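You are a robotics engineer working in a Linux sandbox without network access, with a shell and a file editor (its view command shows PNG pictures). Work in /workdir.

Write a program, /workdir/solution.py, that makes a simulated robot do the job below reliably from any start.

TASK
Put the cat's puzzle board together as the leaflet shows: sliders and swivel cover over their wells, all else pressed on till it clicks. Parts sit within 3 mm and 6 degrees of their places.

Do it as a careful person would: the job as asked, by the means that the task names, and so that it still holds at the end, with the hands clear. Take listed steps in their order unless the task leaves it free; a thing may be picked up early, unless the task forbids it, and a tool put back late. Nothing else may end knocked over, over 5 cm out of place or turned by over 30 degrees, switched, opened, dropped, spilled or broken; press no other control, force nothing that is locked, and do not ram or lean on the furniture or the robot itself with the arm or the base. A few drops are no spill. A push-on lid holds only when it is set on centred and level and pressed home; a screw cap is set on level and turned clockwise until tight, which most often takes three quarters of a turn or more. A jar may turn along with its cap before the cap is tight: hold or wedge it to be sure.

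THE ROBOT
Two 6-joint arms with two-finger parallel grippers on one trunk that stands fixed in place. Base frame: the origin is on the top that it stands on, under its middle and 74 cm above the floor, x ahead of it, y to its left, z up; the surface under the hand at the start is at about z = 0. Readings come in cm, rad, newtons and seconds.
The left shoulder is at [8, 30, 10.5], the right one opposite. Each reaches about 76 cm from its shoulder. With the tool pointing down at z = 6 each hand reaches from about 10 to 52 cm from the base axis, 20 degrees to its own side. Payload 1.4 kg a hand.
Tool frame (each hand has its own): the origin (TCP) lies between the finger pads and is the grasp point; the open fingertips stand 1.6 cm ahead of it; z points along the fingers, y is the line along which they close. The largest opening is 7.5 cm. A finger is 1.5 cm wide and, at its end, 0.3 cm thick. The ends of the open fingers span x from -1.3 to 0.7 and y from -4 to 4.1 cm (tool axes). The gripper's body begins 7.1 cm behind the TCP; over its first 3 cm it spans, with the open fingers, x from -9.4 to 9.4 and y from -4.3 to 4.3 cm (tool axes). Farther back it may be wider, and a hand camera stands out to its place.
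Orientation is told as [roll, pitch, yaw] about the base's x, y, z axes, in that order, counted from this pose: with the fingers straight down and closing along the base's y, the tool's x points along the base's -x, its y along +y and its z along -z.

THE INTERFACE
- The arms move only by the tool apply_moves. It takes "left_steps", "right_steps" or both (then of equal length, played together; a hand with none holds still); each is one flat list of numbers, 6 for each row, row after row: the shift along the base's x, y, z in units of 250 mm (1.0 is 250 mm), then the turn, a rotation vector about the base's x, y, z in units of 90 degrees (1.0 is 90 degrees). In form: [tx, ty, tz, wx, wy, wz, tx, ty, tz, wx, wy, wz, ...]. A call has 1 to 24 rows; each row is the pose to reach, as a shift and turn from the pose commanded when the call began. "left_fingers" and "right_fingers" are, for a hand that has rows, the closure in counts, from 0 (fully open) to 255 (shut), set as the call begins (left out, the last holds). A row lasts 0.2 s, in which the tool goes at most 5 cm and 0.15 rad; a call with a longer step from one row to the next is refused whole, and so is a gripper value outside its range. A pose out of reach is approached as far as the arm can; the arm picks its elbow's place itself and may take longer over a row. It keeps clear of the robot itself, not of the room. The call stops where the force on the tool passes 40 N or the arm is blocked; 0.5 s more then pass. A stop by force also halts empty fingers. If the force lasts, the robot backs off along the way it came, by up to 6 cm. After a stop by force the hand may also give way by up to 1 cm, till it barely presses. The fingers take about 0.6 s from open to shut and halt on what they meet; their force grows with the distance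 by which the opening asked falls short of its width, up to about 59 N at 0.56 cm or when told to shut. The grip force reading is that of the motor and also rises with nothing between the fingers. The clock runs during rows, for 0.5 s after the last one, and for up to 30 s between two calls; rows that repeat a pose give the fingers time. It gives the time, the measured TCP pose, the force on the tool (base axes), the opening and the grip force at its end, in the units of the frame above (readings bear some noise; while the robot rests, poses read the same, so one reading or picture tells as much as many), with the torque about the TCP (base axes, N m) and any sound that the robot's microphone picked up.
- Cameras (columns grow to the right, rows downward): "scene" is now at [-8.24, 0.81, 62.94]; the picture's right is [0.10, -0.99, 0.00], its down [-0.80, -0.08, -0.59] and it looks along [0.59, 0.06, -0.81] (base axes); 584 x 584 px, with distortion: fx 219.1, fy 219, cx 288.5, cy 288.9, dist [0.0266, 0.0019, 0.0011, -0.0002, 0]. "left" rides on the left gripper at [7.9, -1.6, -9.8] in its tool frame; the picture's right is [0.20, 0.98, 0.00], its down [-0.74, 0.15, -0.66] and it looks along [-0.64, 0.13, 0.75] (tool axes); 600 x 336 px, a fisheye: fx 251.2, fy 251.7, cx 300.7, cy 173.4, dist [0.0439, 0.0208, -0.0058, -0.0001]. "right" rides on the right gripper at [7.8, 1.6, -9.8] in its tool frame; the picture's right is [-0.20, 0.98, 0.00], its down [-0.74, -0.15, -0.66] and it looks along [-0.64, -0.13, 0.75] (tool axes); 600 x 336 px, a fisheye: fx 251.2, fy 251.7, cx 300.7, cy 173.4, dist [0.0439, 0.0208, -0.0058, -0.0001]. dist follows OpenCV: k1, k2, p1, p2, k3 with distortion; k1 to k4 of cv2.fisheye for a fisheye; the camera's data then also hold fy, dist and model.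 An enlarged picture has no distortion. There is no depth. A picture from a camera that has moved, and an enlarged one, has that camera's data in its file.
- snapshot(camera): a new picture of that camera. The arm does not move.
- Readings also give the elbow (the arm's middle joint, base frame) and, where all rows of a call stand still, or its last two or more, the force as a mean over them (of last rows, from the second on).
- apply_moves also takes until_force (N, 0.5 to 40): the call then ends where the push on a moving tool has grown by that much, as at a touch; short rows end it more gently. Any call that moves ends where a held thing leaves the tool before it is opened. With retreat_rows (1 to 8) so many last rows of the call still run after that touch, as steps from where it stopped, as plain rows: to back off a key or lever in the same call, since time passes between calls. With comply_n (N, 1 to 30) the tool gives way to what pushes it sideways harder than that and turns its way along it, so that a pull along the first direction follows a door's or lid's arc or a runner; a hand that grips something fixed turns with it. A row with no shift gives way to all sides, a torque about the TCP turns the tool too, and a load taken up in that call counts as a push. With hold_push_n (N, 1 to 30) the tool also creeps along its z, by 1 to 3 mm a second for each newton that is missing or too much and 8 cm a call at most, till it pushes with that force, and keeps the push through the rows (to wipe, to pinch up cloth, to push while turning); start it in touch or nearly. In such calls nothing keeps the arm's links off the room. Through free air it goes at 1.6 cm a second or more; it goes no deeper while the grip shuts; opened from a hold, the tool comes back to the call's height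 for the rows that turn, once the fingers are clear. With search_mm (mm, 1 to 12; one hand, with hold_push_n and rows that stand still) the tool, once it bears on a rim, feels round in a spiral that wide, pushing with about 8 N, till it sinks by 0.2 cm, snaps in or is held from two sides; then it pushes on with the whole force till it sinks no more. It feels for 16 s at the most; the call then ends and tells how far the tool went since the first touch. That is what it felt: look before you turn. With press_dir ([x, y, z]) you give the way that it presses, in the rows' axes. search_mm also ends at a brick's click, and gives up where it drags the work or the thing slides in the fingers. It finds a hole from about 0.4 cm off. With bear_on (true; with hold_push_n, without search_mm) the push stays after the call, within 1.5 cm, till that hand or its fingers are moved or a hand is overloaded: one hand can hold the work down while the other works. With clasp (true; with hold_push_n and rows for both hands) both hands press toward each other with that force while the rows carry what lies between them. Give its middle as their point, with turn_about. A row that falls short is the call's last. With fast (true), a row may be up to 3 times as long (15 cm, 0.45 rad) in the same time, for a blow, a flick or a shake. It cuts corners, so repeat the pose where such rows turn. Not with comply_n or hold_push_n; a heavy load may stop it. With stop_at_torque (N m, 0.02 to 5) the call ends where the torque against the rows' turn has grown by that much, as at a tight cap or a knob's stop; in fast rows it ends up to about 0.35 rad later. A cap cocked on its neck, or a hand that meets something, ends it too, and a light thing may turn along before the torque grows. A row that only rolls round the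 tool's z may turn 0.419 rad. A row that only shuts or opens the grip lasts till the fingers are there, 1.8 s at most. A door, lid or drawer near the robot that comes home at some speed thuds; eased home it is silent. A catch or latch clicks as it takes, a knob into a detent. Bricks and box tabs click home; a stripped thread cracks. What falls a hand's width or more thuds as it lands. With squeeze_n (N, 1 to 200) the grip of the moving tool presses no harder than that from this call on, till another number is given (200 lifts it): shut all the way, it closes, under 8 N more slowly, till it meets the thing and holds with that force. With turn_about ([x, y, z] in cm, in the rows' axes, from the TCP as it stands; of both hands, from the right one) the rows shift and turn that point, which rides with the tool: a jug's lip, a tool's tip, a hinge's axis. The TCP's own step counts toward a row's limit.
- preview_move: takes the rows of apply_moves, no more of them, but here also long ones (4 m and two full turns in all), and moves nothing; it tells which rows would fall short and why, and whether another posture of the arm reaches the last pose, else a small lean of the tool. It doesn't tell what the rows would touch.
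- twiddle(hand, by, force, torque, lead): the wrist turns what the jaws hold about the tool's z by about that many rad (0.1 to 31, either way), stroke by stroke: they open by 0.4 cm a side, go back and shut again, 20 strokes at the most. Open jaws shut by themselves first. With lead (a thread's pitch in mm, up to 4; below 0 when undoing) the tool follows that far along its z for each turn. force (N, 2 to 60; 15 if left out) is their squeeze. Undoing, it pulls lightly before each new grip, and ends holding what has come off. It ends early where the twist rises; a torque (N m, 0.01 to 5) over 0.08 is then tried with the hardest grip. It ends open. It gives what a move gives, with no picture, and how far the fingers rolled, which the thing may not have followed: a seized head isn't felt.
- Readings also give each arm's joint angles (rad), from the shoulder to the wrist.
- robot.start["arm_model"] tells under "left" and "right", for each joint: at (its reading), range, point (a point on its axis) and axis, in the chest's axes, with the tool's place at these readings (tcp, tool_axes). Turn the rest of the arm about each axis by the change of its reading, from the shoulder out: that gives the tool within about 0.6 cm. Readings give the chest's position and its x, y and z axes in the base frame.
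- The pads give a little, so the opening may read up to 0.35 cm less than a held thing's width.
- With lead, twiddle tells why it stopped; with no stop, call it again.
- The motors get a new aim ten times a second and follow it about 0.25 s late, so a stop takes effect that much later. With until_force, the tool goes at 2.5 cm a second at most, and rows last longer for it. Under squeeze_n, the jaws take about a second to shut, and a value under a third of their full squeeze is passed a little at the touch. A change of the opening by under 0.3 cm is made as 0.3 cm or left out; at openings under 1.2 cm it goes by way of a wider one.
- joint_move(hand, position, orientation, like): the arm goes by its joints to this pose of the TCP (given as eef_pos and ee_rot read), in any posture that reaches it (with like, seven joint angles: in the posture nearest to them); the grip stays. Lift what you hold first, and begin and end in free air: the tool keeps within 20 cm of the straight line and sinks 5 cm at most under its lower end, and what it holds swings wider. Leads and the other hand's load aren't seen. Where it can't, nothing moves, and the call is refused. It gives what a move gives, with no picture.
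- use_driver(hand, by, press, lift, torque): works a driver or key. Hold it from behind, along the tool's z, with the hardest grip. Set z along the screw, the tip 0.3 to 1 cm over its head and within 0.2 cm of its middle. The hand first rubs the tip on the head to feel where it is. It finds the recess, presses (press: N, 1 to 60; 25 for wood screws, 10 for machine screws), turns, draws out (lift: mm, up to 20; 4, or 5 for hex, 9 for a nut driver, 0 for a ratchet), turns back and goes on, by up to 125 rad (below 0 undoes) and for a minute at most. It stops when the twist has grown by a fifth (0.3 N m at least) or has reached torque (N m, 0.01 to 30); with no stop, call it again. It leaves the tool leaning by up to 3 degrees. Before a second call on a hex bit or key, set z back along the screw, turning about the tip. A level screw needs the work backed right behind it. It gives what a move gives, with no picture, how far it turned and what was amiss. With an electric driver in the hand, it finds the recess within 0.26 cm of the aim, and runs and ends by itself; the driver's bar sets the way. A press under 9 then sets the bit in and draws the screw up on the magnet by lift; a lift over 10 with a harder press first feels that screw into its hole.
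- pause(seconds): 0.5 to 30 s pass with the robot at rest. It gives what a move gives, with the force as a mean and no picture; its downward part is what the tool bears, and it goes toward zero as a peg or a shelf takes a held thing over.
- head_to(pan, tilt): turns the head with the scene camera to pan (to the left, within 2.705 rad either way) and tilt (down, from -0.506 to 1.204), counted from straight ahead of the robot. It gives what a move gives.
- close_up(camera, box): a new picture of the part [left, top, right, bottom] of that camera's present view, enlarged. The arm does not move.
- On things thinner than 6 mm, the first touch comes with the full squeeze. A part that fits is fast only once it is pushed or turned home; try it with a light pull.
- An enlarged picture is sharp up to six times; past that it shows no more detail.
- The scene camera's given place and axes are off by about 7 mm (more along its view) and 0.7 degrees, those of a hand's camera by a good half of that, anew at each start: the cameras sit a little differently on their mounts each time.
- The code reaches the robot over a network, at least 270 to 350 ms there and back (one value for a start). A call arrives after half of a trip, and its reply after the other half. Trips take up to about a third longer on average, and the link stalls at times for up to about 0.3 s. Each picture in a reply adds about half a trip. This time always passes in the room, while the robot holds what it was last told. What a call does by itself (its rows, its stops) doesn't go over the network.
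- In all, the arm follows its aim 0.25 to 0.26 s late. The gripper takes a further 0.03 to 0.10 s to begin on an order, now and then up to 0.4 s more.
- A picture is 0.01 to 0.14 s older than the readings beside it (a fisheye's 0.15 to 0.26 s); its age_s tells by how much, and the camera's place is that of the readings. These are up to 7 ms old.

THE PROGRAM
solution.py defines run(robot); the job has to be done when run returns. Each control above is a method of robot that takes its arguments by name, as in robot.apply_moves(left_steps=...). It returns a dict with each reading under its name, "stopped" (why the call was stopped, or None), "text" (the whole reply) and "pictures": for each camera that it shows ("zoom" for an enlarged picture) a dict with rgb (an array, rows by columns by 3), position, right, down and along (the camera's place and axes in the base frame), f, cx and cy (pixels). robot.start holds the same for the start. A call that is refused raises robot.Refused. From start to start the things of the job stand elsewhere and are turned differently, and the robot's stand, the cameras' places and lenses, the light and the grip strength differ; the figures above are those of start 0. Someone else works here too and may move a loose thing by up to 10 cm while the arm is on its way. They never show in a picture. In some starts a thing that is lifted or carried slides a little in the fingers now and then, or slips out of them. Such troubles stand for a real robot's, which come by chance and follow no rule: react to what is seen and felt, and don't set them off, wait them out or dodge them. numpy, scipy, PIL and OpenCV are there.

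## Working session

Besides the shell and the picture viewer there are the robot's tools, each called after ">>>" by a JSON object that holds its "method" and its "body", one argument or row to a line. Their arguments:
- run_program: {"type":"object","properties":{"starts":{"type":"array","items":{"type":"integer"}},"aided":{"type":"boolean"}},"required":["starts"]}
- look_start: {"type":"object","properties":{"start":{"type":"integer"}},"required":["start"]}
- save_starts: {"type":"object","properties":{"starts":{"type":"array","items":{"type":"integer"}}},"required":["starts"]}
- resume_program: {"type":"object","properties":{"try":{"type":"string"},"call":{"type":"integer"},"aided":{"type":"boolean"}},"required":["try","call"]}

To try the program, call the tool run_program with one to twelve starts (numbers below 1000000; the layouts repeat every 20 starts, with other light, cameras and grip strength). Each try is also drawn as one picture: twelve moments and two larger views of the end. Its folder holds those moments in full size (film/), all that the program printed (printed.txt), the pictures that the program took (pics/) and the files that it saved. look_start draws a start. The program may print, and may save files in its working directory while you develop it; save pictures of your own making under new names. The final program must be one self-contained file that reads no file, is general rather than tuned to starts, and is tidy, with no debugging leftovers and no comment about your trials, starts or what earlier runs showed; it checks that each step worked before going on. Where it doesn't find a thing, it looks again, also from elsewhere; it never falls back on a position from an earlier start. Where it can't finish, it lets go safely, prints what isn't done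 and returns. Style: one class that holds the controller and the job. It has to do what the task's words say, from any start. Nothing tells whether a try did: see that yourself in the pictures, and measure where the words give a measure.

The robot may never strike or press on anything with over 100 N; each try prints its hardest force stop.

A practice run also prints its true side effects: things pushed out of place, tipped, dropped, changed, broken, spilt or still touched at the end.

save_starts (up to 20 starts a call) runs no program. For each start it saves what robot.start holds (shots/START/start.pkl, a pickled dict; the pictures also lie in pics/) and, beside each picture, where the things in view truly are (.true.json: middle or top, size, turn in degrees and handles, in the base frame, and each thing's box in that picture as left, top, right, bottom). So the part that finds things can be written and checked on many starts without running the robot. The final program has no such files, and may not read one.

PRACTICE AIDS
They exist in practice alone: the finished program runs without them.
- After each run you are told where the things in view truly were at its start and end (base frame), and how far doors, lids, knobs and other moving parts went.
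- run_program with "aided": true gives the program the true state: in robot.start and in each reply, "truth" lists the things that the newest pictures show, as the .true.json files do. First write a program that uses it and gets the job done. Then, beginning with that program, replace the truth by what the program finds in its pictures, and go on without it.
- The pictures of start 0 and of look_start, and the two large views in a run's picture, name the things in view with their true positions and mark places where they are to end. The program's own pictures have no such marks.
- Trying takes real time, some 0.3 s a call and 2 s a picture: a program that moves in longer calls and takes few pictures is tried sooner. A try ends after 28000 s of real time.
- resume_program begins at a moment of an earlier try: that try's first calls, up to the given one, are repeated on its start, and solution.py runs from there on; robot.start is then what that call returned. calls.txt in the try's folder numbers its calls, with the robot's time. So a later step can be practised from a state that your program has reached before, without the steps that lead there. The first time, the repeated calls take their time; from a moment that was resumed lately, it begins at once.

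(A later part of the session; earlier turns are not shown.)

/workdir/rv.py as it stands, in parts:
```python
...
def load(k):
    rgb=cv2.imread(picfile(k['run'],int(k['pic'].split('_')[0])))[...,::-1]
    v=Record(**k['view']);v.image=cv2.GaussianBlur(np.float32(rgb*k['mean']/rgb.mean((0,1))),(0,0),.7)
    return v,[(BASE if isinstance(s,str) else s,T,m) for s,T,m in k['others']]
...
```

```bash
cd /workdir && sed -n 400,790p src/f_job.py; cat src/z_dev.py; cat build.sh ed.py lg rv.py
```

```text
        for side in (1, -1):
            for x, y in ((15, 45), (30, 50), (46, 44), (46, 26), (28, 32), (18, 14), (38, 5)):
                if not self.of_kind(kind, Z):
                    arm = self.visit(np.array([x, y * side, 1.0]))
                    self.scan(self.hand_view(arm), self.in_front(arm))
        if not self.of_kind(kind, Z):
            raise RuntimeError(f"no {kind.name} is found")

    # ---- planning

    def holds(self, kind, T, loose, slants=1):
        """For each arm and hold, the effort of having a part at T, and the tool's best pose and slant for that."""
        if not kind.order and abs(T[2, 2]) < 0.999:
            level = unit(np.cross(Z, T[:3, 2]))
            T = pose(np.c_[np.cross(level, T[:3, 2]), level, T[:3, 2]], T[:3, 3])
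        grasps = (T @ kind.grasps[:, :, None] @ SLANTS[:slants]).reshape(len(kind.grasps), -1, 4, 4)
        slant = np.arange(grasps.shape[1]) % slants
        cost, tools = map(np.array, zip(*(self.effort(arm, grasps, kind.width + PLAY, loose) for arm in self.arms)))
        cost += 4.0 * (slant > 0)
        best = cost.argmin(-1)
        tools = np.take_along_axis(tools, best[..., None, None, None], 2)[:, :, 0]
        return Record(T=T, cost=cost.min(-1), tools=tools, slant=SLANTS[slant[best]])

    def free_spots(self, kind, near, loose):
        """A few level places with room all round, where a part may be set down."""
        spots = grid((15, 50), (self.boards[1][1, 3] - 8, self.boards[0][1, 3] + 8), 0, 2.0).reshape(-1, 3)
        rim = spots[:, None] + np.vstack([circle(r, n=12) for r in np.array([0.5, 1]) * (kind.shape.radius + 0.8)])
        tops = np.zeros(rim.shape[:2])
        for shape, T in self.ground():
            tops[distance(shape, apply(inv(T), rim + 0.4 * Z), 1) < 0] = T[2, 3]
        spots[:, 2] = tops[:, 0]
        solids = loose + [(LEAFLET, self.leaflet), (BASE, self.base)] + self.seated()
        room = gap(spots + [0, 0, 50 + 1.5], [(shape, shift(50 * Z) @ T) for shape, T in solids], 12) - kind.shape.radius
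        room = np.where((np.ptp(tops, axis=1) == 0) & (spots[:, 2] < BASE_TOP), room, -1)
        merit, chosen = np.minimum(room, 6) - 0.05 * np.linalg.norm(spots - near, axis=1), []
        for k in np.argsort(-merit):
            if room[k] > 1.5 and len(chosen) < 14 and all(np.linalg.norm(spots[k] - c) > 7 for c in chosen):
                chosen.append(spots[k])
        return chosen

    def stopovers(self, kind, spot):
        """Poses in which a part may be set down at a spot: upright, or lying with its top toward an arm."""
        turns = about(Z, np.arange(0, 360 / kind.order, 30) * DEG) if kind.order else [np.eye(3)]
        if not kind.order:
            foot = min((arm.build.foot for arm in self.arms), key=lambda p: np.linalg.norm(p - spot))
            lying = kind.rests[1]
            toward = np.arctan2(*(foot - spot)[1::-1]) - np.arctan2(lying[1, 2], lying[0, 2])
            turns = [*turns, *about(Z, toward + np.array([0, 1, -1])) @ lying]
        return [pose(R, spot - R @ kind.shape.middle * [1, 1, 0] - Z * (kind.shape.points @ R[2]).min()) for R in turns]

    def plan(self, part, seat):
        """The first move of the easiest way to seat a part: its effort, arm, tool pose, slant and stopover."""
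        kind, loose = part.kind, self.solids(other for other in self.loose if other is not part)
        drop = (settle(kind, part.T, -Z, self.ground()) - part.T)[:3, 3]
        sag = shift(drop * (abs(drop[2]) < 0.45))
        log("sag", drop[2].round(2), part.at, versus(self, part))  #D
        here, there = self.holds(kind, sag @ part.T, loose, len(SLANTS)), self.holds(kind, seat, loose)
        first = here.cost + [[0.5 * arm.parked] for arm in self.arms]
        last = np.where(-there.tools[..., 2, 2] < np.cos(42 * DEG), np.inf, 2 * there.cost)
        total, stops = (first + last)[None], [None]
        if total.min() > 3.5:
            ways = [self.holds(kind, T, loose) for spot in self.free_spots(kind, part.at, loose)
                    for T in self.stopovers(kind, spot)]
            if ways:
                costs = np.array([way.cost for way in ways])
                onward = 2.5 + (costs + last).min((1, 2))
                between = 2.5 + (costs[:, None] + costs).min((2, 3))
                for _ in range(2):
                    onward = np.minimum(onward, (between + onward).min(1))
                total = np.vstack([total, first + costs + onward[:, None, None]])
                stops += [way.T for way in ways]
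        stop, hand, hold = np.unravel_index(total.argmin(), total.shape)
        log("plan", kind.name, "direct %.1f best %.1f" % (total[0].min(), total.min()), hand, "pick %.1f (%.1f %.1f)" % (here.cost[hand, hold], first.min(), last.min()), "lean %.0f" % (angle(here.tools[hand, hold, :3, 2], -Z) / DEG), None if not stop else (stops[stop][:3, 3].round(0), round(stops[stop][2, 2], 1)))  #D
        return Record(effort=total.min(), arm=self.arms[hand], tool=inv(sag) @ here.tools[hand, hold],
                      slant=here.slant[hand, hold], stopover=stops[stop])

    # ---- handling

    def pick(self, part, move):
        """Takes a part as planned, after a last look at it from just above."""
        arm, tool, kind, opening = move.arm, move.tool, part.kind, part.kind.width + PLAY
        self.travel(arm, self.joints(arm, shift(HOVER * Z) @ tool), opening)
        view = self.hand_view(arm, part.at, kind.shape.radius + 1.5)
        self.loose = [other for other in self.loose if other is not part]
        others = self.in_front(arm) + [(*s, 0.15) for s in self.seated() + self.solids(self.loose)]
        found = self.locate(arm, view, kind.shape, part.T, part.cov + spread([0.15, 0.15, 0.08], 1), others, least=0.5)
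        self.misses.append((kind, part.at))
        if not found.ok:
            raise RuntimeError(f"the {kind.name} isn't where it was")
        tool = shift((apply(found.T, [kind.point]) - apply(part.T, [kind.point]))[0]) @ tool
        for height, pace in ((1.5, 0.5), (0, 0.4)):
            reply = self.line(arm, shift(height * Z) @ tool, pace, until_force=22)
            log("at grasp", tw(tool, self.tool(arm)), reply["stopped"], reply[arm.hand + "_force"])  #D
            if (self.tool(arm) - tool)[2, 3] > height + 0.6:
                raise RuntimeError(f"the fingers are held up above the {kind.name}")
        self.grip(arm, 0)
        log("gripped", kind.name, arm.opening)  #D
        if abs(arm.opening + 0.1 - kind.width) > 0.4:
            self.grip(arm, max(opening, arm.opening + 0.5))
            raise RuntimeError(f"the fingers didn't close on the {kind.name}")
        self.misses.pop()
        arm.held = Record(kind=kind, T=move.slant @ inv(self.tool(arm)) @ found.T, width=arm.opening)
        self.rise(arm, HOVER)
        self.check_hold(arm)

    def check_hold(self, arm, hiding=()):
        """Measures how the part sits in the fingers; tells whether it was seen."""
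        held, shape = arm.held, arm.held.kind.shape
        view = self.hand_view(arm, middle_of(shape, self.tool(arm) @ held.T), shape.radius + 1.2)
        tool = self.tool(arm)
        for shifts, turns in (([0.25, 0.12, 0.25], [3, 4, 4]), ([0.7, 0.15, 0.7], [5, 15, 8])):
            found = self.locate(arm, view, shape, tool @ held.T, recast(tool[:3, :3], spread(shifts, turns)),
                                self.in_front(arm)[:2] + list(hiding), True, least=0.55)
            if found.ok:
                held.T = inv(self.tool(arm)) @ found.T
                break
        return found.ok

    def carrying(self, arm, T):
        """The effort of bringing the held part to each pose that is as good as T."""
        kind, loose = arm.held.kind, self.solids(self.loose)
        return self.effort(arm, T @ kind.turns @ inv(arm.held.T), kind.width + PLAY / 2, loose, margin=0.05)[0]

    def carry(self, arm, T, height):
        """Carries the held part to above a pose, and gives that pose as it is best turned."""
        cost = self.carrying(arm, T)
        if cost.min() == np.inf:
            raise RuntimeError(f"the {arm.held.kind.name} can't be set down as it is held")
        T = T @ arm.held.kind.turns[cost.argmin()]
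        self.travel(arm, self.joints(arm, shift(height * Z) @ T @ inv(arm.held.T)))
        return T

    def release(self, arm):
        arm.held = None
        self.grip(arm, arm.opening + 1.2)
        self.rise(arm, HOVER)

    def set_down(self, arm, T):
        """Sets the held part down at a stopover."""
        kind = arm.held.kind
        T = self.carry(arm, T, 3.0)
        self.check_hold(arm)
        T = nearest_twin(kind, T, self.tool(arm) @ arm.held.T)
        self.line(arm, shift(Z) @ T @ inv(arm.held.T))
        reply = self.line(arm, shift(-0.3 * Z) @ T @ inv(arm.held.T), 0.25, True, until_force=15)
        log("set down", tw(T, self.tool(arm) @ arm.held.T), reply["stopped"], reply[arm.hand + "_force"])  #D
        self.release(arm)
        self.loose.append(Record(kind=kind, T=T, at=middle_of(kind.shape, T), cov=spread(0.3, 3), sights=[],
                                 score=1.5, share=1.0, lead=0.0))

    def seat_seen(self, arm, step):
        """Measures the held part and its seat, and gives the seat's pose, turned like the part."""
        base = self.base_seen(arm, self.hand_view(arm))
        before = self.eye(arm)
        if not self.check_hold(arm, [(BASE, shift(-0.1 * Z) @ base, 0)]):
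            raise RuntimeError(f"the {step.kind.name} isn't seen in the fingers")
        part = self.tool(arm) @ arm.held.T
        seat = nearest_twin(step.kind, self.eye(arm) @ inv(before) @ base @ step.seat, part)
        log("off", tw(seat, part), "in base", middle_of(step.kind.shape, inv(base) @ part).round(2))  #D
        return seat

    def insert(self, arm, step):
        """Lowers the held part into its seat, lifting and aiming anew while it hangs on an edge."""
        kind, held = step.kind, arm.held
        self.carry(arm, self.base @ step.seat, kind.entry + 2.5)
        self.clicked = False
        for dither in np.vstack([np.zeros((2, 3)), circle(0.11, n=4)]):
            for height in (kind.entry + 1.1, kind.entry + 0.35):
                self.line(arm, shift(height * Z + dither) @ self.seat_seen(arm, step) @ inv(held.T), 0.5)
            seat = self.seat_seen(arm, step)
            reply = self.line(arm, shift(dither - 0.1 * Z) @ seat @ inv(held.T), 0.3, True, until_force=18)
            log("lowered", tw(seat, self.tool(arm) @ held.T), reply[arm.hand + "_force"])  #D
            seat = self.seat_seen(arm, step)
            if self.clicked or self.engaged(step, step.seat @ inv(seat) @ self.tool(arm) @ held.T):
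                if step.clicks and not self.clicked:
                    reply = self.send(arm, np.zeros((6, 6)), hold_push_n=20, press_dir=[0, 0, -1])
                    log("pushed", tw(seat, self.tool(arm) @ held.T), reply[arm.hand + "_force"])  #D
                    self.line(arm, shift(0.8 * Z) @ self.tool(arm), 0.4)
                return self.release(arm)
            self.line(arm, shift((kind.entry + 1.8) * Z) @ seat @ inv(held.T))
        raise RuntimeError(f"the {kind.name} doesn't go into its seat")

    def engaged(self, step, T):
        """Whether a part, at a pose in the base's frame, is down in its seat or on its way to its end."""
        ends = step.seat[:3, 3], step.end[:3, 3]
        off = T[:3, 3] - np.clip(T[:3, 3], np.minimum(*ends) - 0.6 * X * (step.kind is SLIDER), np.maximum(*ends))
        return np.linalg.norm(off[:2]) < 0.3 and off[2] < 0.2 + 0.15 * step.clicks and angle(T[:3, 2], Z) < 4.5 * DEG

    def measure(self, arm, kind, place):
        """Where a part sits that should be at a place on the base; both in the base's frame."""
        base = self.base_seen(arm, self.hand_view(arm), [(kind.shape, self.base @ place)])
        view = self.hand_view(arm, middle_of(kind.shape, base @ place), kind.shape.radius + 1.5)
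        others = self.in_front(arm) + [(shape, base @ inv(self.base) @ T, 0.15) for shape, T in self.seated()]
        others.append((BASE, shift(-0.1 * Z) @ base, 0))
        found = fit(view, kind.shape, base @ place, spread(0.25, 4), others, count=260)
        keep(view, [(kind.shape, found.T)], others, ("measure", base @ place, found, base))  #D
        log("measure", kind.name, "m%.2f" % found.match, tw(place, inv(base) @ found.T))  #D
        if found.match < 0.5:
            raise RuntimeError(f"the {kind.name} isn't seen on its seat")
        return inv(base) @ found.T

    def approach(self, tools, opening, handicap):
        """Brings a hand over the easiest of several ways (columns) through tool poses in the base's frame."""
        cost = handicap + np.array([self.effort(arm, self.base @ tools, opening, self.solids(self.loose), 3.0)[0].sum(0)
                                    + arm.parked for arm in self.arms])
        log("approach", cost.min(1))  #D
        if cost.min() == np.inf:
            raise RuntimeError("a seated part is out of reach")
        hand, way = np.unravel_index(cost.argmin(), cost.shape)
        arm = self.arms[hand]
        self.calibrate(arm)
        self.travel(arm, self.joints(arm, shift(3 * Z) @ self.base @ tools[0, way]), opening)
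        return arm, way

    def slide(self, kind, T, end):
        """Pushes a part by its knob, between loosely closed fingers; gives where it then sits."""
        twist = twist_to(T, nearest_twin(kind, end, T))
        knobs = apply(moved(T, np.outer(np.linspace(0, 1, 21), twist)), [kind.point])[:, 0]
        knobs[:, 2] = kind.point[2]
        length, gape = np.linalg.norm(knobs[-1] - knobs[0]), kind.width + 0.5
        along = (knobs[-1] - knobs[0]) / length
        spins = np.arctan2(along[1], along[0]) + np.outer([1, -1], np.arange(60, 121, 15) * DEG).ravel()
        R = (about(Z, spins)[:, None] @ DOWN @ about(Y, np.arange(-40, 41, 10) * DEG)).reshape(-1, 3, 3)
        tools, square = pose(R, knobs[:, None] - R @ PAD), np.abs(R[:, :, 1] @ along)
        arm, k = self.approach(tools[[0, -1]], gape + 1, 8 * (1 - square))
        base = self.base_seen(arm, self.hand_view(arm), [(kind.shape, self.base @ T)])
        self.line(arm, base @ tools[0, k])
        self.grip(arm, gape)
        slack = shift(along * (arm.opening - kind.width) / 2 / square[k])
        for stage in (2, 5, 12, 20) if length > 2 else (20,):
            goal = base @ slack @ tools[stage, k]
            reply = self.line(arm, goal, 0.5, until_force=12)
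            log("slid", tw(goal, self.tool(arm)), reply[arm.hand + "_force"])  #D
            if np.linalg.norm(twist_to(goal, self.tool(arm))[:2]) > 0.45:
                self.line(arm, shift(0.6 * (self.tool(arm) - goal)[:3, 3]) @ self.tool(arm))
                self.release(arm)
                raise RuntimeError(f"the {kind.name} is jammed")
        self.release(arm)
        return self.measure(arm, kind, nearest_twin(kind, end, T))

    def press(self, step, attempt):
        """Presses a part from above with the fingertips, harder and harder till it clicks."""
        kind, spins = step.kind, np.arange(0, 360, 30) * DEG
        opening, height, flat = kind.crown
        R = (about(Z, spins)[:, None] @ DOWN @ about(Y, np.arange(-36, 37, 4) * DEG)).reshape(-1, 3, 3)
        tips = [0.05, 0, 1.6] - flat * np.outer(np.clip(5 * R[:, 2, 0], -0.6, 0.6), X)
        tools = step.seat @ pose(R, (height + 0.1) * Z - np.einsum("nij,nj->ni", R, tips))
        heading = (0, 2, -2)[attempt % 3] * R[:, 0, 1] * R[:, 1, 1]
        arm, k = self.approach(tools[None], opening, 3 * R[:, 2, 0] ** 2 + heading)
        for above in (1.2, 0.3):
            goal = self.base_seen(arm, self.hand_view(arm), [(kind.shape, self.base @ step.seat)]) @ tools[k]
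            self.line(arm, shift(above * Z) @ goal, 0.5, True)
        for depth in ((1.0, 0.5, 0.5, 0.5, 0.5, 0.5), (1.5, 2.0), (1.0, 3.0))[min(attempt, 2)]:
            reply = self.send(arm, np.outer([0.25, 0.5, 0.75, 1, 1], [0, 0, -depth, 0, 0, 0]))
            log("press", tw(goal, self.tool(arm)), reply[arm.hand + "_force"])  #D
            if self.clicked or reply["stopped"] or (goal - self.tool(arm))[2, 3] > 1.0:
                break
        self.send(arm, np.outer(np.linspace(0.15, 1, 7), [0, 0, 4.0, 0, 0, 0]))
        return arm

    # ---- the job

    def advance(self, step):
        """Makes one move toward a step's end."""
        kind, seat = step.kind, self.base @ step.seat
        if not self.of_kind(kind, Z):
            self.search(kind)
        part = max(self.of_kind(kind, Z), key=lambda p: p.score + p.T[2, 2] - 0.3 * self.missed(kind, p.at)
                   - 0.02 * np.linalg.norm(p.at - seat[:3, 3]))
        part = self.inspect(kind, part.at)
        if part is None:
            return
        T = inv(self.base) @ part.T
        if np.linalg.norm(twist_to(step.seat, T)[:3]) < 1 or self.engaged(step, T):
            T = self.measure(self.visit(part.at), kind, nearest_twin(kind, step.seat, T) if step.clicks else T)
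        if self.engaged(step, T):
            self.loose = [other for other in self.loose if other is not part]
            return self.finish(step, T)
        move = self.plan(part, seat)
        if move.effort == np.inf:
            self.misses.append((kind, part.at))
            raise RuntimeError(f"there is no way to take the {kind.name}")
        arm = move.arm
        self.calibrate(arm)
        self.pick(part, move)
        if move.stopover is not None:
            return self.set_down(arm, move.stopover)
        self.insert(arm, step)
        if step.clicks and self.clicked: self.measure(arm, kind, step.seat)  #D
        self.finish(step, step.seat if self.clicked and step.clicks else self.measure(arm, kind, step.seat))

    def astray(self, step, T):
        """How far a part's grip point, at a pose in the base's frame, is to the side of where it should end."""
        return np.linalg.norm((apply(T, [step.kind.point]) - apply(step.end, [step.kind.point]))[0, :2])

    def finish(self, step, T):
        """Takes a part that is in its seat to its end: presses it home, or slides it over its well."""
        kind = step.kind
        for attempt in range(5):
            if not self.engaged(step, T):
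                raise RuntimeError(f"the {kind.name} isn't down in its seat")
            home = self.clicked or attempt > 2 and (T - step.end)[2, 3] < 0.1
            if home if step.clicks else self.astray(step, T) < 0.16:
                log("DONE", kind.name)  #D
                step.done, self.clicked = True, False
                return
            if step.clicks:
                arm = self.press(step, attempt)
                T = T if self.clicked else self.measure(arm, kind, step.seat)
            else:
                T = self.slide(kind, T, step.end)
        raise RuntimeError(f"the {kind.name} doesn't get to its end")

    def review(self):
        """Looks at the whole board from the head's camera, and closely at each part that seems out of place."""
        view, hidden = self.find_base()
        seated, base = self.seated(), self.base
        for k, step in enumerate(self.steps):
            others = hidden + [(BASE, shift(-0.1 * Z) @ base, 0)] + [(*s, 0.15) for s in seated[:k] + seated[k + 1:]]
            found = fit(view, *seated[k], spread([0.3, 0.3, 0.05], [1, 1, 3]), others)
            keep(view, [(step.kind.shape, found.T)], others, ("review", found))  #D
            log("review", step.kind.name, "m%.2f sh%.2f" % (found.match, found.share), tw(seated[k][1], found.T))  #D
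            if found.match < 0.6 or self.astray(step, inv(base) @ found.T) > 0.2:
                arm = self.visit(middle_of(*seated[k]))
                step.done, self.clicked = False, True
                self.finish(step, self.measure(arm, step.kind, step.end))

    def recover(self):
        """Frees the hands after a setback: what they hold is set down at a free spot, and they rise."""
        for arm in self.arms:
            if not arm.parked:
                self.rise(arm, HOVER)
            if arm.held:
                kind = arm.held.kind
                spots = self.free_spots(kind, self.tool(arm)[:3, 3], self.solids(self.loose))
                stops = [T for spot in spots for T in self.stopovers(kind, spot)]
                self.set_down(arm, min(stops, key=lambda T: self.carrying(arm, T).min()))

    def run(self):
        """Works through the steps till all are done and reviewed, or till one has had too many tries."""
        upset, reviewed = True, False
        while not reviewed:
            step = next((step for step in self.steps if not step.done), self.steps[-1])
            step.tries += 1
            if step.tries > TRIES:
                break
            try:
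                if upset:
                    self.recover()
                    self.survey()
                if step.done:
                    self.review()
                    reviewed = True
                else:
                    self.advance(step)
                upset = False
            except (RuntimeError, self.robot.Refused) as setback:
                log("SETBACK", setback); print("setback", setback)  #D
                upset = True
        self.withdraw()

    def withdraw(self):
        """Lets go, takes the hands clear and tells what is left undone."""
        for _ in range(3):
            try:
                self.recover()
                for arm in self.arms:
                    self.park(arm)
                break
            except (RuntimeError, self.robot.Refused) as setback:
                print("while withdrawing:", setback)
        undone = [step.kind.name for step in self.steps if not step.done]
        print("not done: " + ", ".join(undone) if undone else "the puzzle board is together")


def run(robot):
    robot = dev(robot)  #D
    try:  #D
        PuzzleJob(robot).run()  #D
    except Exception:  #D
        import traceback; log(traceback.format_exc()); print(traceback.format_exc()[-600:])  #D
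    return  #D
    PuzzleJob(robot).run()


import pickle, time, os
np.set_printoptions(precision=2, suppress=True, linewidth=170)
DEV = Record(t=0, n=0, truth={}, pic=None, k=0, last=None)
def log(*a):
    with open("log.txt", "a") as f: print("[%d|%.0f]" % (DEV.n, DEV.t), *a, file=f)
def tw(A, B):
    t = twist_to(A, B); return "%s mm %s deg" % ((t[:3] * 10).round(1), (t[3:] / DEG).round(1))
def said(r):
    return " | ".join(l for l in r["text"].split("\n") if not l.startswith(("left", "right", "chest", "head", "t:", "stops so far")))[:400]
NAMES = {'slider': 'green slider', 'stop block': 'red stop block', 'swivel cover': 'yellow swivel cover', 'pin cap': 'black pin cap', 'tunnel': 'blue tunnel', 'peg': 'purple peg', **{c + ' pot': c + ' treat pot' for c in ('teal', 'yellow', 'orange')}}
def versus(job, p):
    T = [t for t in DEV.last or [] if t["name"] == NAMES[p.kind.name]]
    if not T or "cat puzzle base" not in DEV.truth: return ""
    m = middle_of(p.kind.shape, p.T); m[:2] += np.array(DEV.truth["cat puzzle base"]["centre"][:2]) - job.base[:2, 3]
    t = min(T, key=lambda t: np.linalg.norm(m - t["centre"]))
    return "err %s true tilt %d" % ((m - t["centre"]).round(1), t["tilt"])
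def slim(o):
    return [(s if s is not BASE else "BASE", T, m) for s, T, m in o]
def keep(view, items, others, more):
    DEV.k += 1
    meta = {k: v for k, v in vars(view).items() if k != "image"}
    if more[0] == "scan": more = (*more[:2], [T for _, T in more[2]])
    with open("views.pkl", "ab") as f:
        pickle.dump(dict(n=DEV.n, pic=view.pic, view=meta, mean=view.image.mean((0, 1)), items=[(s.colour, s.radius, T) for s, T in items], others=slim(others), more=more), f)
def dev(robot):
    class W:
        start = robot.start; Refused = robot.Refused
        def __getattr__(self, name):
            def call(**kw):
                r = getattr(robot, name)(**kw); DEV.n += 1; DEV.t = r.get("t", DEV.t)
                for cam in r.get("pictures") or {}: DEV.pic = "%03d_%s" % (DEV.n, cam)
                if r.get("truth"):
                    DEV.last = r["truth"]; DEV.truth.update({t["name"]: t for t in r["truth"]})
                if name != "close_up" and name != "snapshot" and said(r).strip(): log("   said:", said(r))
                with open("calls.pkl", "ab") as f:
                    pickle.dump((name, kw, {k: v for k, v in r.items() if k != "pictures"}), f)
                return r
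            return call
    return W()
#!/bin/bash
# ./build.sh        -> development solution.py;   ./build.sh final -> final one
cd /workdir
if [ "$1" = final ]; then cat src/[a-f]_*.py | grep -v '#D$' | python3 -c "import sys,re;print(re.sub(r'\n{4,}','\n\n\n',sys.stdin.read()),end='')" > solution.py
else cat src/[a-f]_*.py src/z_dev.py > solution.py; fi
python3 -m py_compile solution.py && wc -l solution.py
def sub(f,a,b,n=1):
    f='/workdir/src/'+[x for x in __import__('os').listdir('/workdir/src') if x.startswith(f+'_')][0]
    s=open(f).read();assert s.count(a)>=1,(f,a);assert n==0 or s.count(a)==1,('many',a);open(f,'w').write(s.replace(a,b))
def between(f,a,b,new):
    f='/workdir/src/'+[x for x in __import__('os').listdir('/workdir/src') if x.startswith(f+'_')][0]
    s=open(f).read();i=s.index(a);j=s.index(b,i) if b else len(s);open(f,'w').write(s[:i]+new+s[j:])
#!/bin/bash
# ./lg run from to  -> log lines of calls from..to, without routine lines
awk -v a=${2:-0} -v b=${3:-9999} '/^\[/{split(substr($1,2),p,"|");n=p[1]+0} n>=a&&n<=b' runs/$1/log.txt | sed 's/np.float64//g; s/; the commanded pose now lies[^[]*//; s/the force on the tool changed by as much as was asked/touch/; s/  */ /g; s/\[ /[/g' | grep -v 'said: stops so far[^|]*$\| travel \|\] scan $' | cut -c1-${W:-170}
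# viewer / replay helpers for run folders
import sys,glob,pickle,time
for f in sorted(glob.glob('/workdir/src/[a-f]_*.py')):exec(open(f).read())
from mont import mont
np.set_printoptions(precision=2,suppress=True,linewidth=170)
KINDS=[SLIDER,BLOCK,COVER,CAP,TUNNEL,PEG]+POTS;KN={k.name:k for k in KINDS}
def tw(A,B):
    t=twist_to(A,B);return "%s mm %s deg"%((t[:3]*10).round(1),(t[3:]/DEG).round(1))
def stream(f):
    f=open(f,'rb');C=[]
    try:
        while 1:C.append(pickle.load(f))
    except EOFError:return C
def shape_of(c,r):
    if c=='white':return BASE
    if c=='dark':return None
    return min((k.shape for k in KINDS if k.shape.colour==c),key=lambda s:abs(s.radius-r))
def views(run):
    V=stream(f'/workdir/runs/{run}/views.pkl')
    for v in V:v['run']=run
    return V
_P={}
def picfile(run,n):
    if run not in _P:
        ns=[int(l.split()[0]) for l in open(f'/workdir/runs/{run}/calls.txt') if 'snapshot' in l or 'close_up' in l]
        fs=sorted((f for f in glob.glob(f'/workdir/runs/{run}/pics/*.png') if '/000_' not in f),key=lambda f:int(f.split('/')[-1].split('_')[0]))
        _P[run]=dict(zip(ns,fs))
    return _P[run][n]
def load(k):
    rgb=cv2.imread(picfile(k['run'],int(k['pic'].split('_')[0])))[...,::-1]
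    v=Record(**k['view']);v.image=cv2.GaussianBlur(np.float32(rgb*k['mean']/rgb.mean((0,1))),(0,0),.7)
    return v,[(BASE if isinstance(s,str) else s,T,m) for s,T,m in k['others']]
def overlay(v,items,others=(),n=120,r=14):
    im=np.ascontiguousarray(np.clip(v.image,0,255).astype(np.uint8)[...,::-1])
    for sh,T in items:
        e=trace(v,sh,T,others,n)
        for p,k in zip(e.uv,e.kind):cv2.circle(im,(int(p[0]*16),int(p[1]*16)),r,[(255,0,255),(0,0,255),(255,128,0),(0,255,0),(255,0,0),(0,255,255),(255,255,0)][k],-1,cv2.LINE_AA,4)
    return im
def show(k):
    v,o=load(k);im=overlay(v,[(shape_of(c,r),T) for c,r,T in k['items'] if c!='dark'],o,r=24)
    cv2.putText(im,k['run'][-2:]+' '+k['pic'],(5,25),0,.8,(0,0,255),2);return im
def marks(v,f,txt=''):
    im=np.ascontiguousarray(np.clip(255*(np.clip(v.image,0,255)/255)**.7,0,255).astype(np.uint8)[...,::-1])
    for p,fi,g,s in zip(*getattr(f,'dbg',[[]]*4)):
        if fi or g>.5:cv2.circle(im,(int(p[0]*16),int(p[1]*16)),26,((0,255,0) if fi else (255,255,0)) if g>.5 else (0,0,255) if s>.15 else (255,0,255),-1,cv2.LINE_AA,4)
    cv2.putText(im,txt+' m%.2f'%f.match,(5,25),0,.8,(0,0,255),2);return im
if __name__=='__main__':
    ims=[]
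    for a in sys.argv[3:]:
        run,ns=a.split(':');V=views(run)
        for n in ns.split(','):
            K=[k for k in V if k['n']==int(n)]
            ims.append(show(K[-1]) if K else cv2.imread(picfile(run,int(n))))
    mont(ims,'v/a.png',int(sys.argv[1]),float(sys.argv[2]))
```

```bash
cd /workdir && ls -la runs/013_start0 runs/013_start6; grep -n "DONE" runs/013_start0/log.txt; ./lg 013_start0 215 330 | head -90
```

```text
runs/013_start0:
total 5376
drwxr-xr-x  2 agent agent    4096 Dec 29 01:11 .
drwxr-xr-x 39 agent agent    4096 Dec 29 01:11 ..
-rw-r--r--  1 agent agent 4139752 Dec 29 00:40 calls.pkl
-rw-r--r--  1 agent agent   31201 Jan  1  1970 calls.txt
-rw-r--r--  1 agent agent 1074725 Jan  1  1970 film.png
-rw-r--r--  1 agent agent  146007 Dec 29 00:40 log.txt
-rw-r--r--  1 agent agent     608 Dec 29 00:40 printed.txt
-rw-r--r--  1 agent agent   92622 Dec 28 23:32 solution.py

runs/013_start6:
total 2388
drwxr-xr-x  2 agent agent    4096 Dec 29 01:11 .
drwxr-xr-x 39 agent agent    4096 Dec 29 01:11 ..
-rw-r--r--  1 agent agent 1159317 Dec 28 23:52 calls.pkl
-rw-r--r--  1 agent agent    7829 Jan  1  1970 calls.txt
-rw-r--r--  1 agent agent 1119795 Jan  1  1970 film.png
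-rw-r--r--  1 agent agent   43230 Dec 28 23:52 log.txt
-rw-r--r--  1 agent agent     870 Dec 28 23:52 printed.txt
-rw-r--r--  1 agent agent   92622 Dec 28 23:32 solution.py
94:[71|148] DONE slider
138:[116|236] DONE slider
172:[145|282] DONE stop block
206:[172|330] DONE swivel cover
258:[220|402] DONE pin cap
297:[257|462] DONE tunnel
[215|393] locate right white match 0.96 share 0.52 surprise [-0.3 -1.8 -0.4] mm [-0.1 0.1 -0. ] deg
[217|396] locate right white match 0.86 share 0.49 surprise [-0.5 -1.4 -0.6] mm [-0.1 0.2 0. ] deg
[219|400] said: heard: snap
[219|400] press [-0.2 -1.1 -1.4] mm [0.2 -0.1 0.1] deg [0.8, -0.5, 19.0]
[220|402] DONE pin cap
 tunnel [45.9 -30. 3.5] tilt 0 m0.93 sh1.00 sc1.05 ld0.40 [1.28, 1.35] err [0.4 0. 0. ] true tilt 0
 tunnel [45.9 -30.1 3.5] tilt 0 m0.95 sh1.00 sc1.08 ld0.40 [1.4, 1.26, 1.37] err [0.4 -0.1 0. ] true tilt 0
[224|413] sag -0.04 [45.86 -30.11 3.53] err [0.4 -0.1 0. ] true tilt 0
[224|413] plan tunnel direct 0.1 best 0.1 1 pick 0.0 (0.0 0.1) lean 0 None
[226|417] locate right blue match 0.87 share 1.00 surprise [-2.4 1.5 1.8] mm [-0.2 1.1 0.6] deg
[227|420] at grasp [-0.9 -0.3 15.1] mm [-0.2 0.3 -0. ] deg None [3.2, -0.1, 0.4]
[228|422] at grasp [-0.3 -0.3 -0.3] mm [-0.1 0.2 -0. ] deg None [-7.0, -1.0, -0.6]
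[229|424] gripped tunnel 5.52
[231|426] locate right blue match 0.94 share 0.91 surprise [0.9 -0.8 -0.4] mm [-0.8 -0. -0.6] deg
[233|430] locate right white match 0.98 share 0.31 surprise [0. -0.3 -0.4] mm [0. 0. 0.] deg
[234|430] locate right blue match 0.93 share 0.90 surprise [-0.1 -0. 0. ] mm [-0. -0. 0.] deg
[234|430] off [-0.7 0.1 32.6] mm [0.1 -0.1 0.1] deg in base [11.7 5.13 5.96]
[236|433] locate right white match 1.00 share 0.29 surprise [0.7 -0.7 -0.4] mm [-0. -0. -0.] deg
[237|433] locate right blue match 0.93 share 0.91 surprise [0.2 0. -0.2] mm [0.2 -0.5 0.2] deg
[237|433] off [-0.1 0.3 16.6] mm [0.3 -0.5 0.3] deg in base [11.69 5.17 4.36]
[239|435] locate right white match 1.00 share 0.28 surprise [0.7 -0.5 -0.3] mm [-0. 0. -0.] deg
[240|435] locate right blue match 0.92 share 0.91 surprise [-0.1 -0.1 0.1] mm [-0.2 0.2 -0.1] deg
[240|435] off [0.5 0.2 8.8] mm [-0.1 -0. 0. ] deg in base [11.68 5.24 3.58]
[241|438] lowered [-0.4 -0.5 1. ] mm [-0.1 0.1 0.2] deg [4.2, 2.3, 5.5]
[242|438] locate right white match 1.00 share 0.27 surprise [-0.3 -0.2 -0.6] mm [-0. 0. 0.1] deg
[243|438] locate right blue match 0.83 share 0.81 surprise [-0.4 1. 0.3] mm [2.2 0.3 -0.1] deg
[243|438] off [-0.1 0. 1.4] mm [2.1 0.3 -0.1] deg in base [11.8 5.19 2.85]
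[244|442] pushed [-1.2 0.4 -1. ] mm [2.6 0.5 -0.2] deg [5.5, 2.1, 21.0]
[248|447] locate right white match 0.96 share 0.31 surprise [-1.6 0.7 0.2] mm [-0.1 -0.1 0.2] deg
[249|447] measure tunnel m0.91 [-0.1 -0.3 1.1] mm [-1.6 1.8 -1.1] deg
[249|447] approach [1.11 0.03]
[251|451] locate right white match 1.00 share 0.63 surprise [-1. 0.2 -0.1] mm [-0.1 -0. 0.2] deg
[253|454] locate right white match 0.99 share 0.62 surprise [-1.1 0.1 0.2] mm [-0. -0. 0.2] deg
[255|458] press [-0. 0.1 -0.1] mm [0. -0. 0.] deg [3.0, 2.6, 13.9]
[256|460] said: heard: snap
[256|460] press [0.5 -0.1 -2.3] mm [0.4 -0.5 0. ] deg [2.1, 1.2, 21.9]
[257|462] DONE tunnel
 teal pot [21.6 40.1 3.3] tilt 90 m0.84 sh1.00 sc1.01 ld0.26 [1.28, 1.23] err [-0.2 0.1 0.3] true tilt 91
 teal pot [21.5 40.2 3.2] tilt 90 m0.85 sh1.00 sc1.07 ld0.40 [1.32, 1.4, 1.25] err [-0.2 0.1 0.2] true tilt 91 
 peg [33.3 38.6 2.2] tilt 92 m0.94 sh1.00 sc0.80 ld0.14 [0.95, 0.96, 0.94] err [-0.6 0.3 0.5] true tilt 94 
 peg [32.3 46.4 2.1] tilt 95 m0.66 sh0.82 sc0.71 ld0.13 [0.74, 0.93] err [-0.4 0.2 0.4] true tilt 94
[263|479] sag -0.28 [21.53 40.17 3.22] err [-0.2 0.1 0.2] true tilt 91
[263|479] plan teal pot direct 3.2 best 3.2 0 pick 1.5 (0.1 0.0) lean 49 None
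[267|494] locate left teal match 0.85 share 1.00 surprise [0.5 -2.1 1.3] mm [-0.3 -0.5 -0. ] deg
[268|497] at grasp [0.1 -0.7 15.5] mm [-0.6 0.1 -0.1] deg None [-0.6, 0.2, 0.5]
[269|499] at grasp [-0.4 0.3 3.5] mm [-0.5 -0.6 -0.1] deg None [-3.0, 0.1, 15.0]
[270|501] gripped teal pot 4.64
[272|503] locate left teal match 0.86 share 0.89 surprise [-0.5 -1.5 0.2] mm [-1.3 0.6 -0.8] deg
[275|513] locate left white match 1.00 share 0.22 surprise [3.2 0.4 0.7] mm [0.1 -0.3 -0.1] deg
[276|513] locate left teal match 0.80 share 0.85 surprise [-0. -0.6 -0. ] mm [-0.2 0.2 -0.4] deg
[276|513] off [-3.8 -0.1 34. ] mm [-0.2 0.6 0. ] deg in base [-12.51 6.86 6.4 ]
[278|516] locate left white match 1.00 share 0.20 surprise [2.6 0.5 0.4] mm [0.1 -0.2 0.1] deg
[279|516] locate left teal match 0.85 share 0.89 surprise [-0.1 0.5 0.1] mm [0.2 0. 0.3] deg
[279|516] off [-0. 0.9 22.4] mm [0.1 -0.1 0. ] deg in base [-12.59 7.2 5.24]
[281|518] locate left white match 1.00 share 0.20 surprise [2.2 0.3 0.5] mm [0. -0.2 0.1] deg
[282|518] locate left teal match 0.83 share 0.89 surprise [0. 0.1 -0. ] mm [0.1 0.1 0.5] deg
[282|518] off [0.2 1. 14.8] mm [0.3 0.4 0. ] deg in base [-12.58 7.24 4.48]
[283|522] lowered [0.4 0.2 1.1] mm [0.1 -0.1 -0.1] deg [-2.9, 1.2, 9.6]
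[284|522] locate left white match 1.00 share 0.21 surprise [0.8 -0.1 0.1] mm [0. -0.1 -0.1] deg
[285|522] locate left teal match 0.83 share 0.91 surprise [-1.7 -0.8 0. ] mm [-0.1 1.8 0.5] deg
[285|522] off [-0.5 -0.4 1.6] mm [-0. 1.5 0. ] deg in base [-12.46 7.23 3.16]
[286|525] pushed [1.7 0.8 -2.5] mm [0.2 0.9 0.1] deg [-14.8, 3.5, 22.3]
[290|531] locate left white match 1.00 share 0.18 surprise [3. 0.9 0.3] mm [0. -0.2 0.3] deg
[291|531] measure teal pot m0.93 [-0.6 -4.1 3.2] mm [0.1 0.2 0.1] deg
[291|531] SETBACK the teal pot isn't down in its seat
[295|539] base match 0.91 [0.1 -0.1 -0. ] mm [-0. 0. -0.] deg
 teal pot [33.5 21.3 5.9] tilt 1 m0.92 sh1.00 sc1.02 ld0.31 [1.24] err [-0.8 -0.3 1. ] true tilt 0 
 peg [42.4 39.7 1.7] tilt 90 m0.93 sh1.00 sc0.84 ld0.29 [0.97, 0.96, 1.02] err [0.1 0.3 0. ] true tilt 94 
 peg [33.8 38.5 1.7] tilt 94 m0.79 sh1.00 sc0.71 ld0.09 [0.95, 0.63, 0.9] err [-0.1 0.2 -0.1] true tilt 94 
 orange pot [37.3 31.4 2.7] tilt 0 m0.88 sh1.00 sc1.11 ld0.31 [1.39, 1.34, 1.38] err [-0.5 -0.2 0.2] true tilt 0 
 yellow pot [46.3 46.5 2.9] tilt 20 m1.00 sh0.32 sc0.94 ld0.94 [1.3, 1.36, 1.34] err [-0.2 0.1 0. ] true tilt 20
 teal pot [33.4 21.2 5.9] tilt 1 m0.82 sh1.00 sc0.99 ld0.23 [1.15, 1.23] err [-0.8 -0.3 1. ] true tilt 0 
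 peg [42.5 39.7 1.7] tilt 90 m0.90 sh1.00 sc0.82 ld0.26 [0.94, 0.95, 0.97] err [0.1 0.3 0. ] true tilt 94 
 peg [32.5 46.3 1.8] tilt 97 m0.65 sh1.00 sc0.80 ld0.80 [0.93, 0.93] err [-0.2 0. -0. ] true tilt 94 
 peg [33.9 38.5 1.7] tilt 93 m0.77 sh1.00 sc0.72 ld0.10 [0.93, 0.95, 0.63] err [-0. 0.2 -0.1] true tilt 94 
 orange pot [37.4 31.5 2.6] tilt 0 m0.80 sh1.00 sc1.10 ld0.30 [1.34, 1.39, 1.35] err [-0.3 -0. 0.1] true tilt 0 
 yellow pot [46.3 46.5 3. ] tilt 20 m0.92 sh1.00 sc1.14 ld0.37 [1.42, 1.41, 1.41] err [-0.3 0.1 0.1] true tilt 20
[297|539] scan
 teal pot [34.1 21.5 5.5] tilt 1 m0.94 sh1.00 sc1.10 ld0.44 [1.57, 1.24, 1.26] err [-0.2 -0. 0.6] true tilt 0 
 peg [33.7 38.5 1.9] tilt 95 m0.63 sh0.72 sc0.66 ld0.19 [0.79, 0.93, 0.92] err [-0.2 0.1 0.1] true tilt 94 
 orange pot [37.5 31.5 2.9] tilt 1 m0.97 sh0.90 sc1.14 ld0.36 [1.52, 1.36, 1.36] err [-0.3 -0.1 0.4] true tilt 0
 teal pot [34.1 21.7 5.5] tilt 0 m0.90 sh1.00 sc1.14 ld0.51 [1.42, 1.62, 1.21] err [-0.1 0.2 0.6] true tilt 0 
 orange pot [37.6 31.6 2.9] tilt 0 m0.96 sh0.30 sc1.02 ld1.02 [1.58, 1.5, 1.32] err [-0.2 0. 0.4] true tilt 0
[303|571] locate left white match 1.00 share 0.26 surprise [0.9 0.6 -0.7] mm [0.1 -0. 0.2] deg
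[304|571] measure teal pot m0.93 [-0.9 -2.3 6.1] mm [0.7 -0.1 0.7] deg
[304|571] sag 0.38 [34.13 21.73 5.47] err [-0.1 0.2 0.6] true tilt 0
[304|571] plan teal pot direct 0.0 best 0.0 0 pick 0.0 (0.0 0.0) lean 0 None
[306|574] locate left teal match 0.95 share 1.00 surprise [-1.6 -0.1 -1.5] mm [-0.1 -0. 0.2] deg
[307|577] at grasp [-0.2 0.2 15.3] mm [-0. 0. 0.2] deg None [1.0, -0.6, 0.0]
[308|579] at grasp [-0. 0.5 -0.4] mm [0. -0. -0.1] deg None [-0.8, -0.5, 0.9]
```

```bash
cd /workdir && python3 - <<'E'
import json,glob
for s in (0,3,6,9):
    T=json.load(open(glob.glob(f'shots/{s}/pics/*scene*.true.json')[0])) if glob.glob(f'shots/{s}/pics/*scene*.true.json') else None
    if s==0: print(type(T), (T if isinstance(T,list) else list(T.items()))[:1])
    T=T if isinstance(T,list) else T.get('things',T)
    for t in T:
        if 'pot' in t['name'] or 'peg' in t['name']: print(s,t['name'],t.get('size'),t.get('centre'),t.get('tilt'))
E
./lg 013_start0 308 350 | grep -v "locate left white\|^ " | head -50
```

```text
<class 'dict'> [('time_s', 0.0)]
0 teal treat pot [4.6, 4.8, 6.0] [22.2, 39.8, 3.0] 91
0 yellow treat pot [4.6, 4.8, 4.7] [47.0, 46.1, 2.9] 20
0 orange treat pot [4.6, 4.8, 3.4] [38.2, 31.3, 2.5] 0
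0 purple peg [2.1, 2.1, 5.2] [33.1, 46.0, 1.7] 94
0 purple peg [2.1, 2.1, 5.2] [42.8, 39.1, 1.7] 94
0 purple peg [2.1, 2.1, 5.2] [34.3, 38.1, 1.7] 94
0 treat pot board [20.0, 24.0, 0.8] [34.0, 37.5, 0.4] 0
3 teal treat pot [4.6, 4.8, 6.0] [39.0, 17.5, 3.8] 0
3 yellow treat pot [4.6, 4.8, 4.7] [28.8, 32.3, 3.2] 0
3 orange treat pot [4.6, 4.8, 3.4] [37.7, 32.1, 2.5] 0
3 purple peg [2.1, 2.1, 5.2] [45.4, 24.6, 1.7] 94
3 purple peg [2.1, 2.1, 5.2] [28.4, 22.3, 1.7] 94
3 purple peg [2.1, 2.1, 5.2] [45.4, 30.6, 1.7] 94
3 treat pot board [20.0, 24.0, 0.8] [39.0, 22.5, 0.4] 0
6 teal treat pot [4.6, 4.8, 6.0] [36.6, 31.4, 3.0] 89
6 yellow treat pot [4.6, 4.8, 4.7] [25.7, 32.8, 2.9] 17
6 orange treat pot [4.6, 4.8, 3.4] [50.2, 42.0, 2.5] 1
6 purple peg [2.1, 2.1, 5.2] [46.4, 29.9, 1.7] 94
6 purple peg [2.1, 2.1, 5.2] [40.9, 38.3, 1.7] 94
6 purple peg [2.1, 2.1, 5.2] [34.1, 38.0, 1.7] 94
6 treat pot board [20.0, 24.0, 0.8] [39.0, 32.5, 0.4] 0
9 teal treat pot [4.6, 4.8, 6.0] [37.8, 36.6, 3.0] 89
9 yellow treat pot [4.6, 4.8, 4.7] [25.8, 36.6, 2.9] 17
9 orange treat pot [4.6, 4.8, 3.4] [47.0, 32.5, 2.5] 0
9 purple peg [2.1, 2.1, 5.2] [54.7, 37.0, 1.0] 94
9 purple peg [2.1, 2.1, 5.2] [35.0, 46.4, 1.7] 94
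9 purple peg [2.1, 2.1, 5.2] [42.9, 46.2, 1.7] 95
9 treat pot board [20.0, 24.0, 0.8] [39.0, 37.5, 0.4] 0
[308|579] at grasp [-0. 0.5 -0.4] mm [0. -0. -0.1] deg None [-0.8, -0.5, 0.9]
[309|581] gripped teal pot 4.61
[311|583] locate left teal match 0.84 share 0.90 surprise [-0.2 0.6 -1.7] mm [-0.1 -0. 0.3] deg
[314|585] locate left teal match 0.87 share 0.90 surprise [0. 0.1 0. ] mm [0.1 -0. 0.2] deg
[314|585] off [0.1 -1.3 36.8] mm [-0.1 -0. 0. ] deg in base [-12.37 7.2 6.68]
[317|588] locate left teal match 0.89 share 0.90 surprise [0. 0. -0.] mm [0. -0. -0.1] deg
[317|588] off [1.1 -0.4 22. ] mm [-0. -0.2 -0. ] deg in base [-12.46 7.29 5.2 ]
[320|591] locate left teal match 0.87 share 0.90 surprise [-0. 0. 0.] mm [0. 0. 0.] deg
[320|591] off [0.1 0.4 13.8] mm [0.4 0.3 -0. ] deg in base [-12.53 7.22 4.37]
[321|594] lowered [-0.8 1.4 3.2] mm [0. -0.1 0.1] deg [4.1, -2.1, 11.9]
[323|594] locate left teal match 0.87 share 0.90 surprise [0. -0.1 0. ] mm [-0. -0.1 -0.1] deg
[323|594] off [-1.2 0.6 3.8] mm [-0.1 -0.2 0. ] deg in base [-12.57 7.05 3.39]
[326|597] locate left teal match 0.89 share 0.90 surprise [-0.3 0.1 -0. ] mm [0.1 0.3 -0. ] deg
[326|597] off [2.3 -0.3 23.4] mm [-0.1 -0. 0. ] deg in base [-12.47 7.42 5.34]
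[329|599] locate left teal match 0.89 share 0.90 surprise [0. 0.1 0. ] mm [0. -0. -0.1] deg
[329|599] off [-1.5 0.9 21.2] mm [0.1 0.4 0. ] deg in base [-12.58 7.07 5.12]
[332|602] locate left teal match 0.88 share 0.90 surprise [-0. -0. 0.] mm [-0. 0. 0.2] deg
[332|602] off [0.4 0.3 13.9] mm [0. -0.1 -0. ] deg in base [-12.53 7.22 4.39]
[333|605] lowered [-0.7 0.7 3.1] mm [0. -0.2 0.1] deg [-2.2, -0.2, 8.7]
[335|605] locate left teal match 0.85 share 0.90 surprise [0.1 0.1 -0. ] mm [0.1 -0. -0. ] deg
[335|605] off [-1.2 0.4 3.9] mm [0.1 -0.3 -0. ] deg in base [-12.54 7.06 3.39]
[338|608] locate left teal match 0.89 share 0.90 surprise [-0.3 -0.1 0. ] mm [-0.1 0.2 -0.8] deg
[338|608] off [1.6 -0.7 23.7] mm [0.1 0.4 0. ] deg in base [-12.43 7.38 5.37]
[341|610] locate left teal match 0.88 share 0.90 surprise [-0. 0. 0.] mm [-0. 0. -0.3] deg
[341|610] off [0.5 -0.3 22. ] mm [0.2 0.5 -0. ] deg in base [-12.46 7.27 5.19]
[344|613] locate left teal match 0.88 share 0.90 surprise [0.1 0. -0.1] mm [0.1 0. -0.1] deg
[344|613] off [0.4 -0.6 13.1] mm [-0.1 -0.2 -0. ] deg in base [-12.45 7.23 4.31]
[345|616] lowered [-0.6 1.8 2.9] mm [0. -0.2 0.2] deg [2.2, -1.3, 11.6]
[347|616] locate left teal match 0.87 share 0.90 surprise [-0.2 0. 0.1] mm [-0. 0.2 0.6] deg
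[347|616] off [-1.2 0.9 3.8] mm [0. -0.1 -0. ] deg in base [-12.59 7.07 3.38]
[350|619] locate left teal match 0.89 share 0.91 surprise [-0.6 0. -0.1] mm [0.1 0.7 -0.5] deg
[350|619] off [2.4 -0.4 22.5] mm [0. 0.4 0. ] deg in base [-12.46 7.46 5.25]
```

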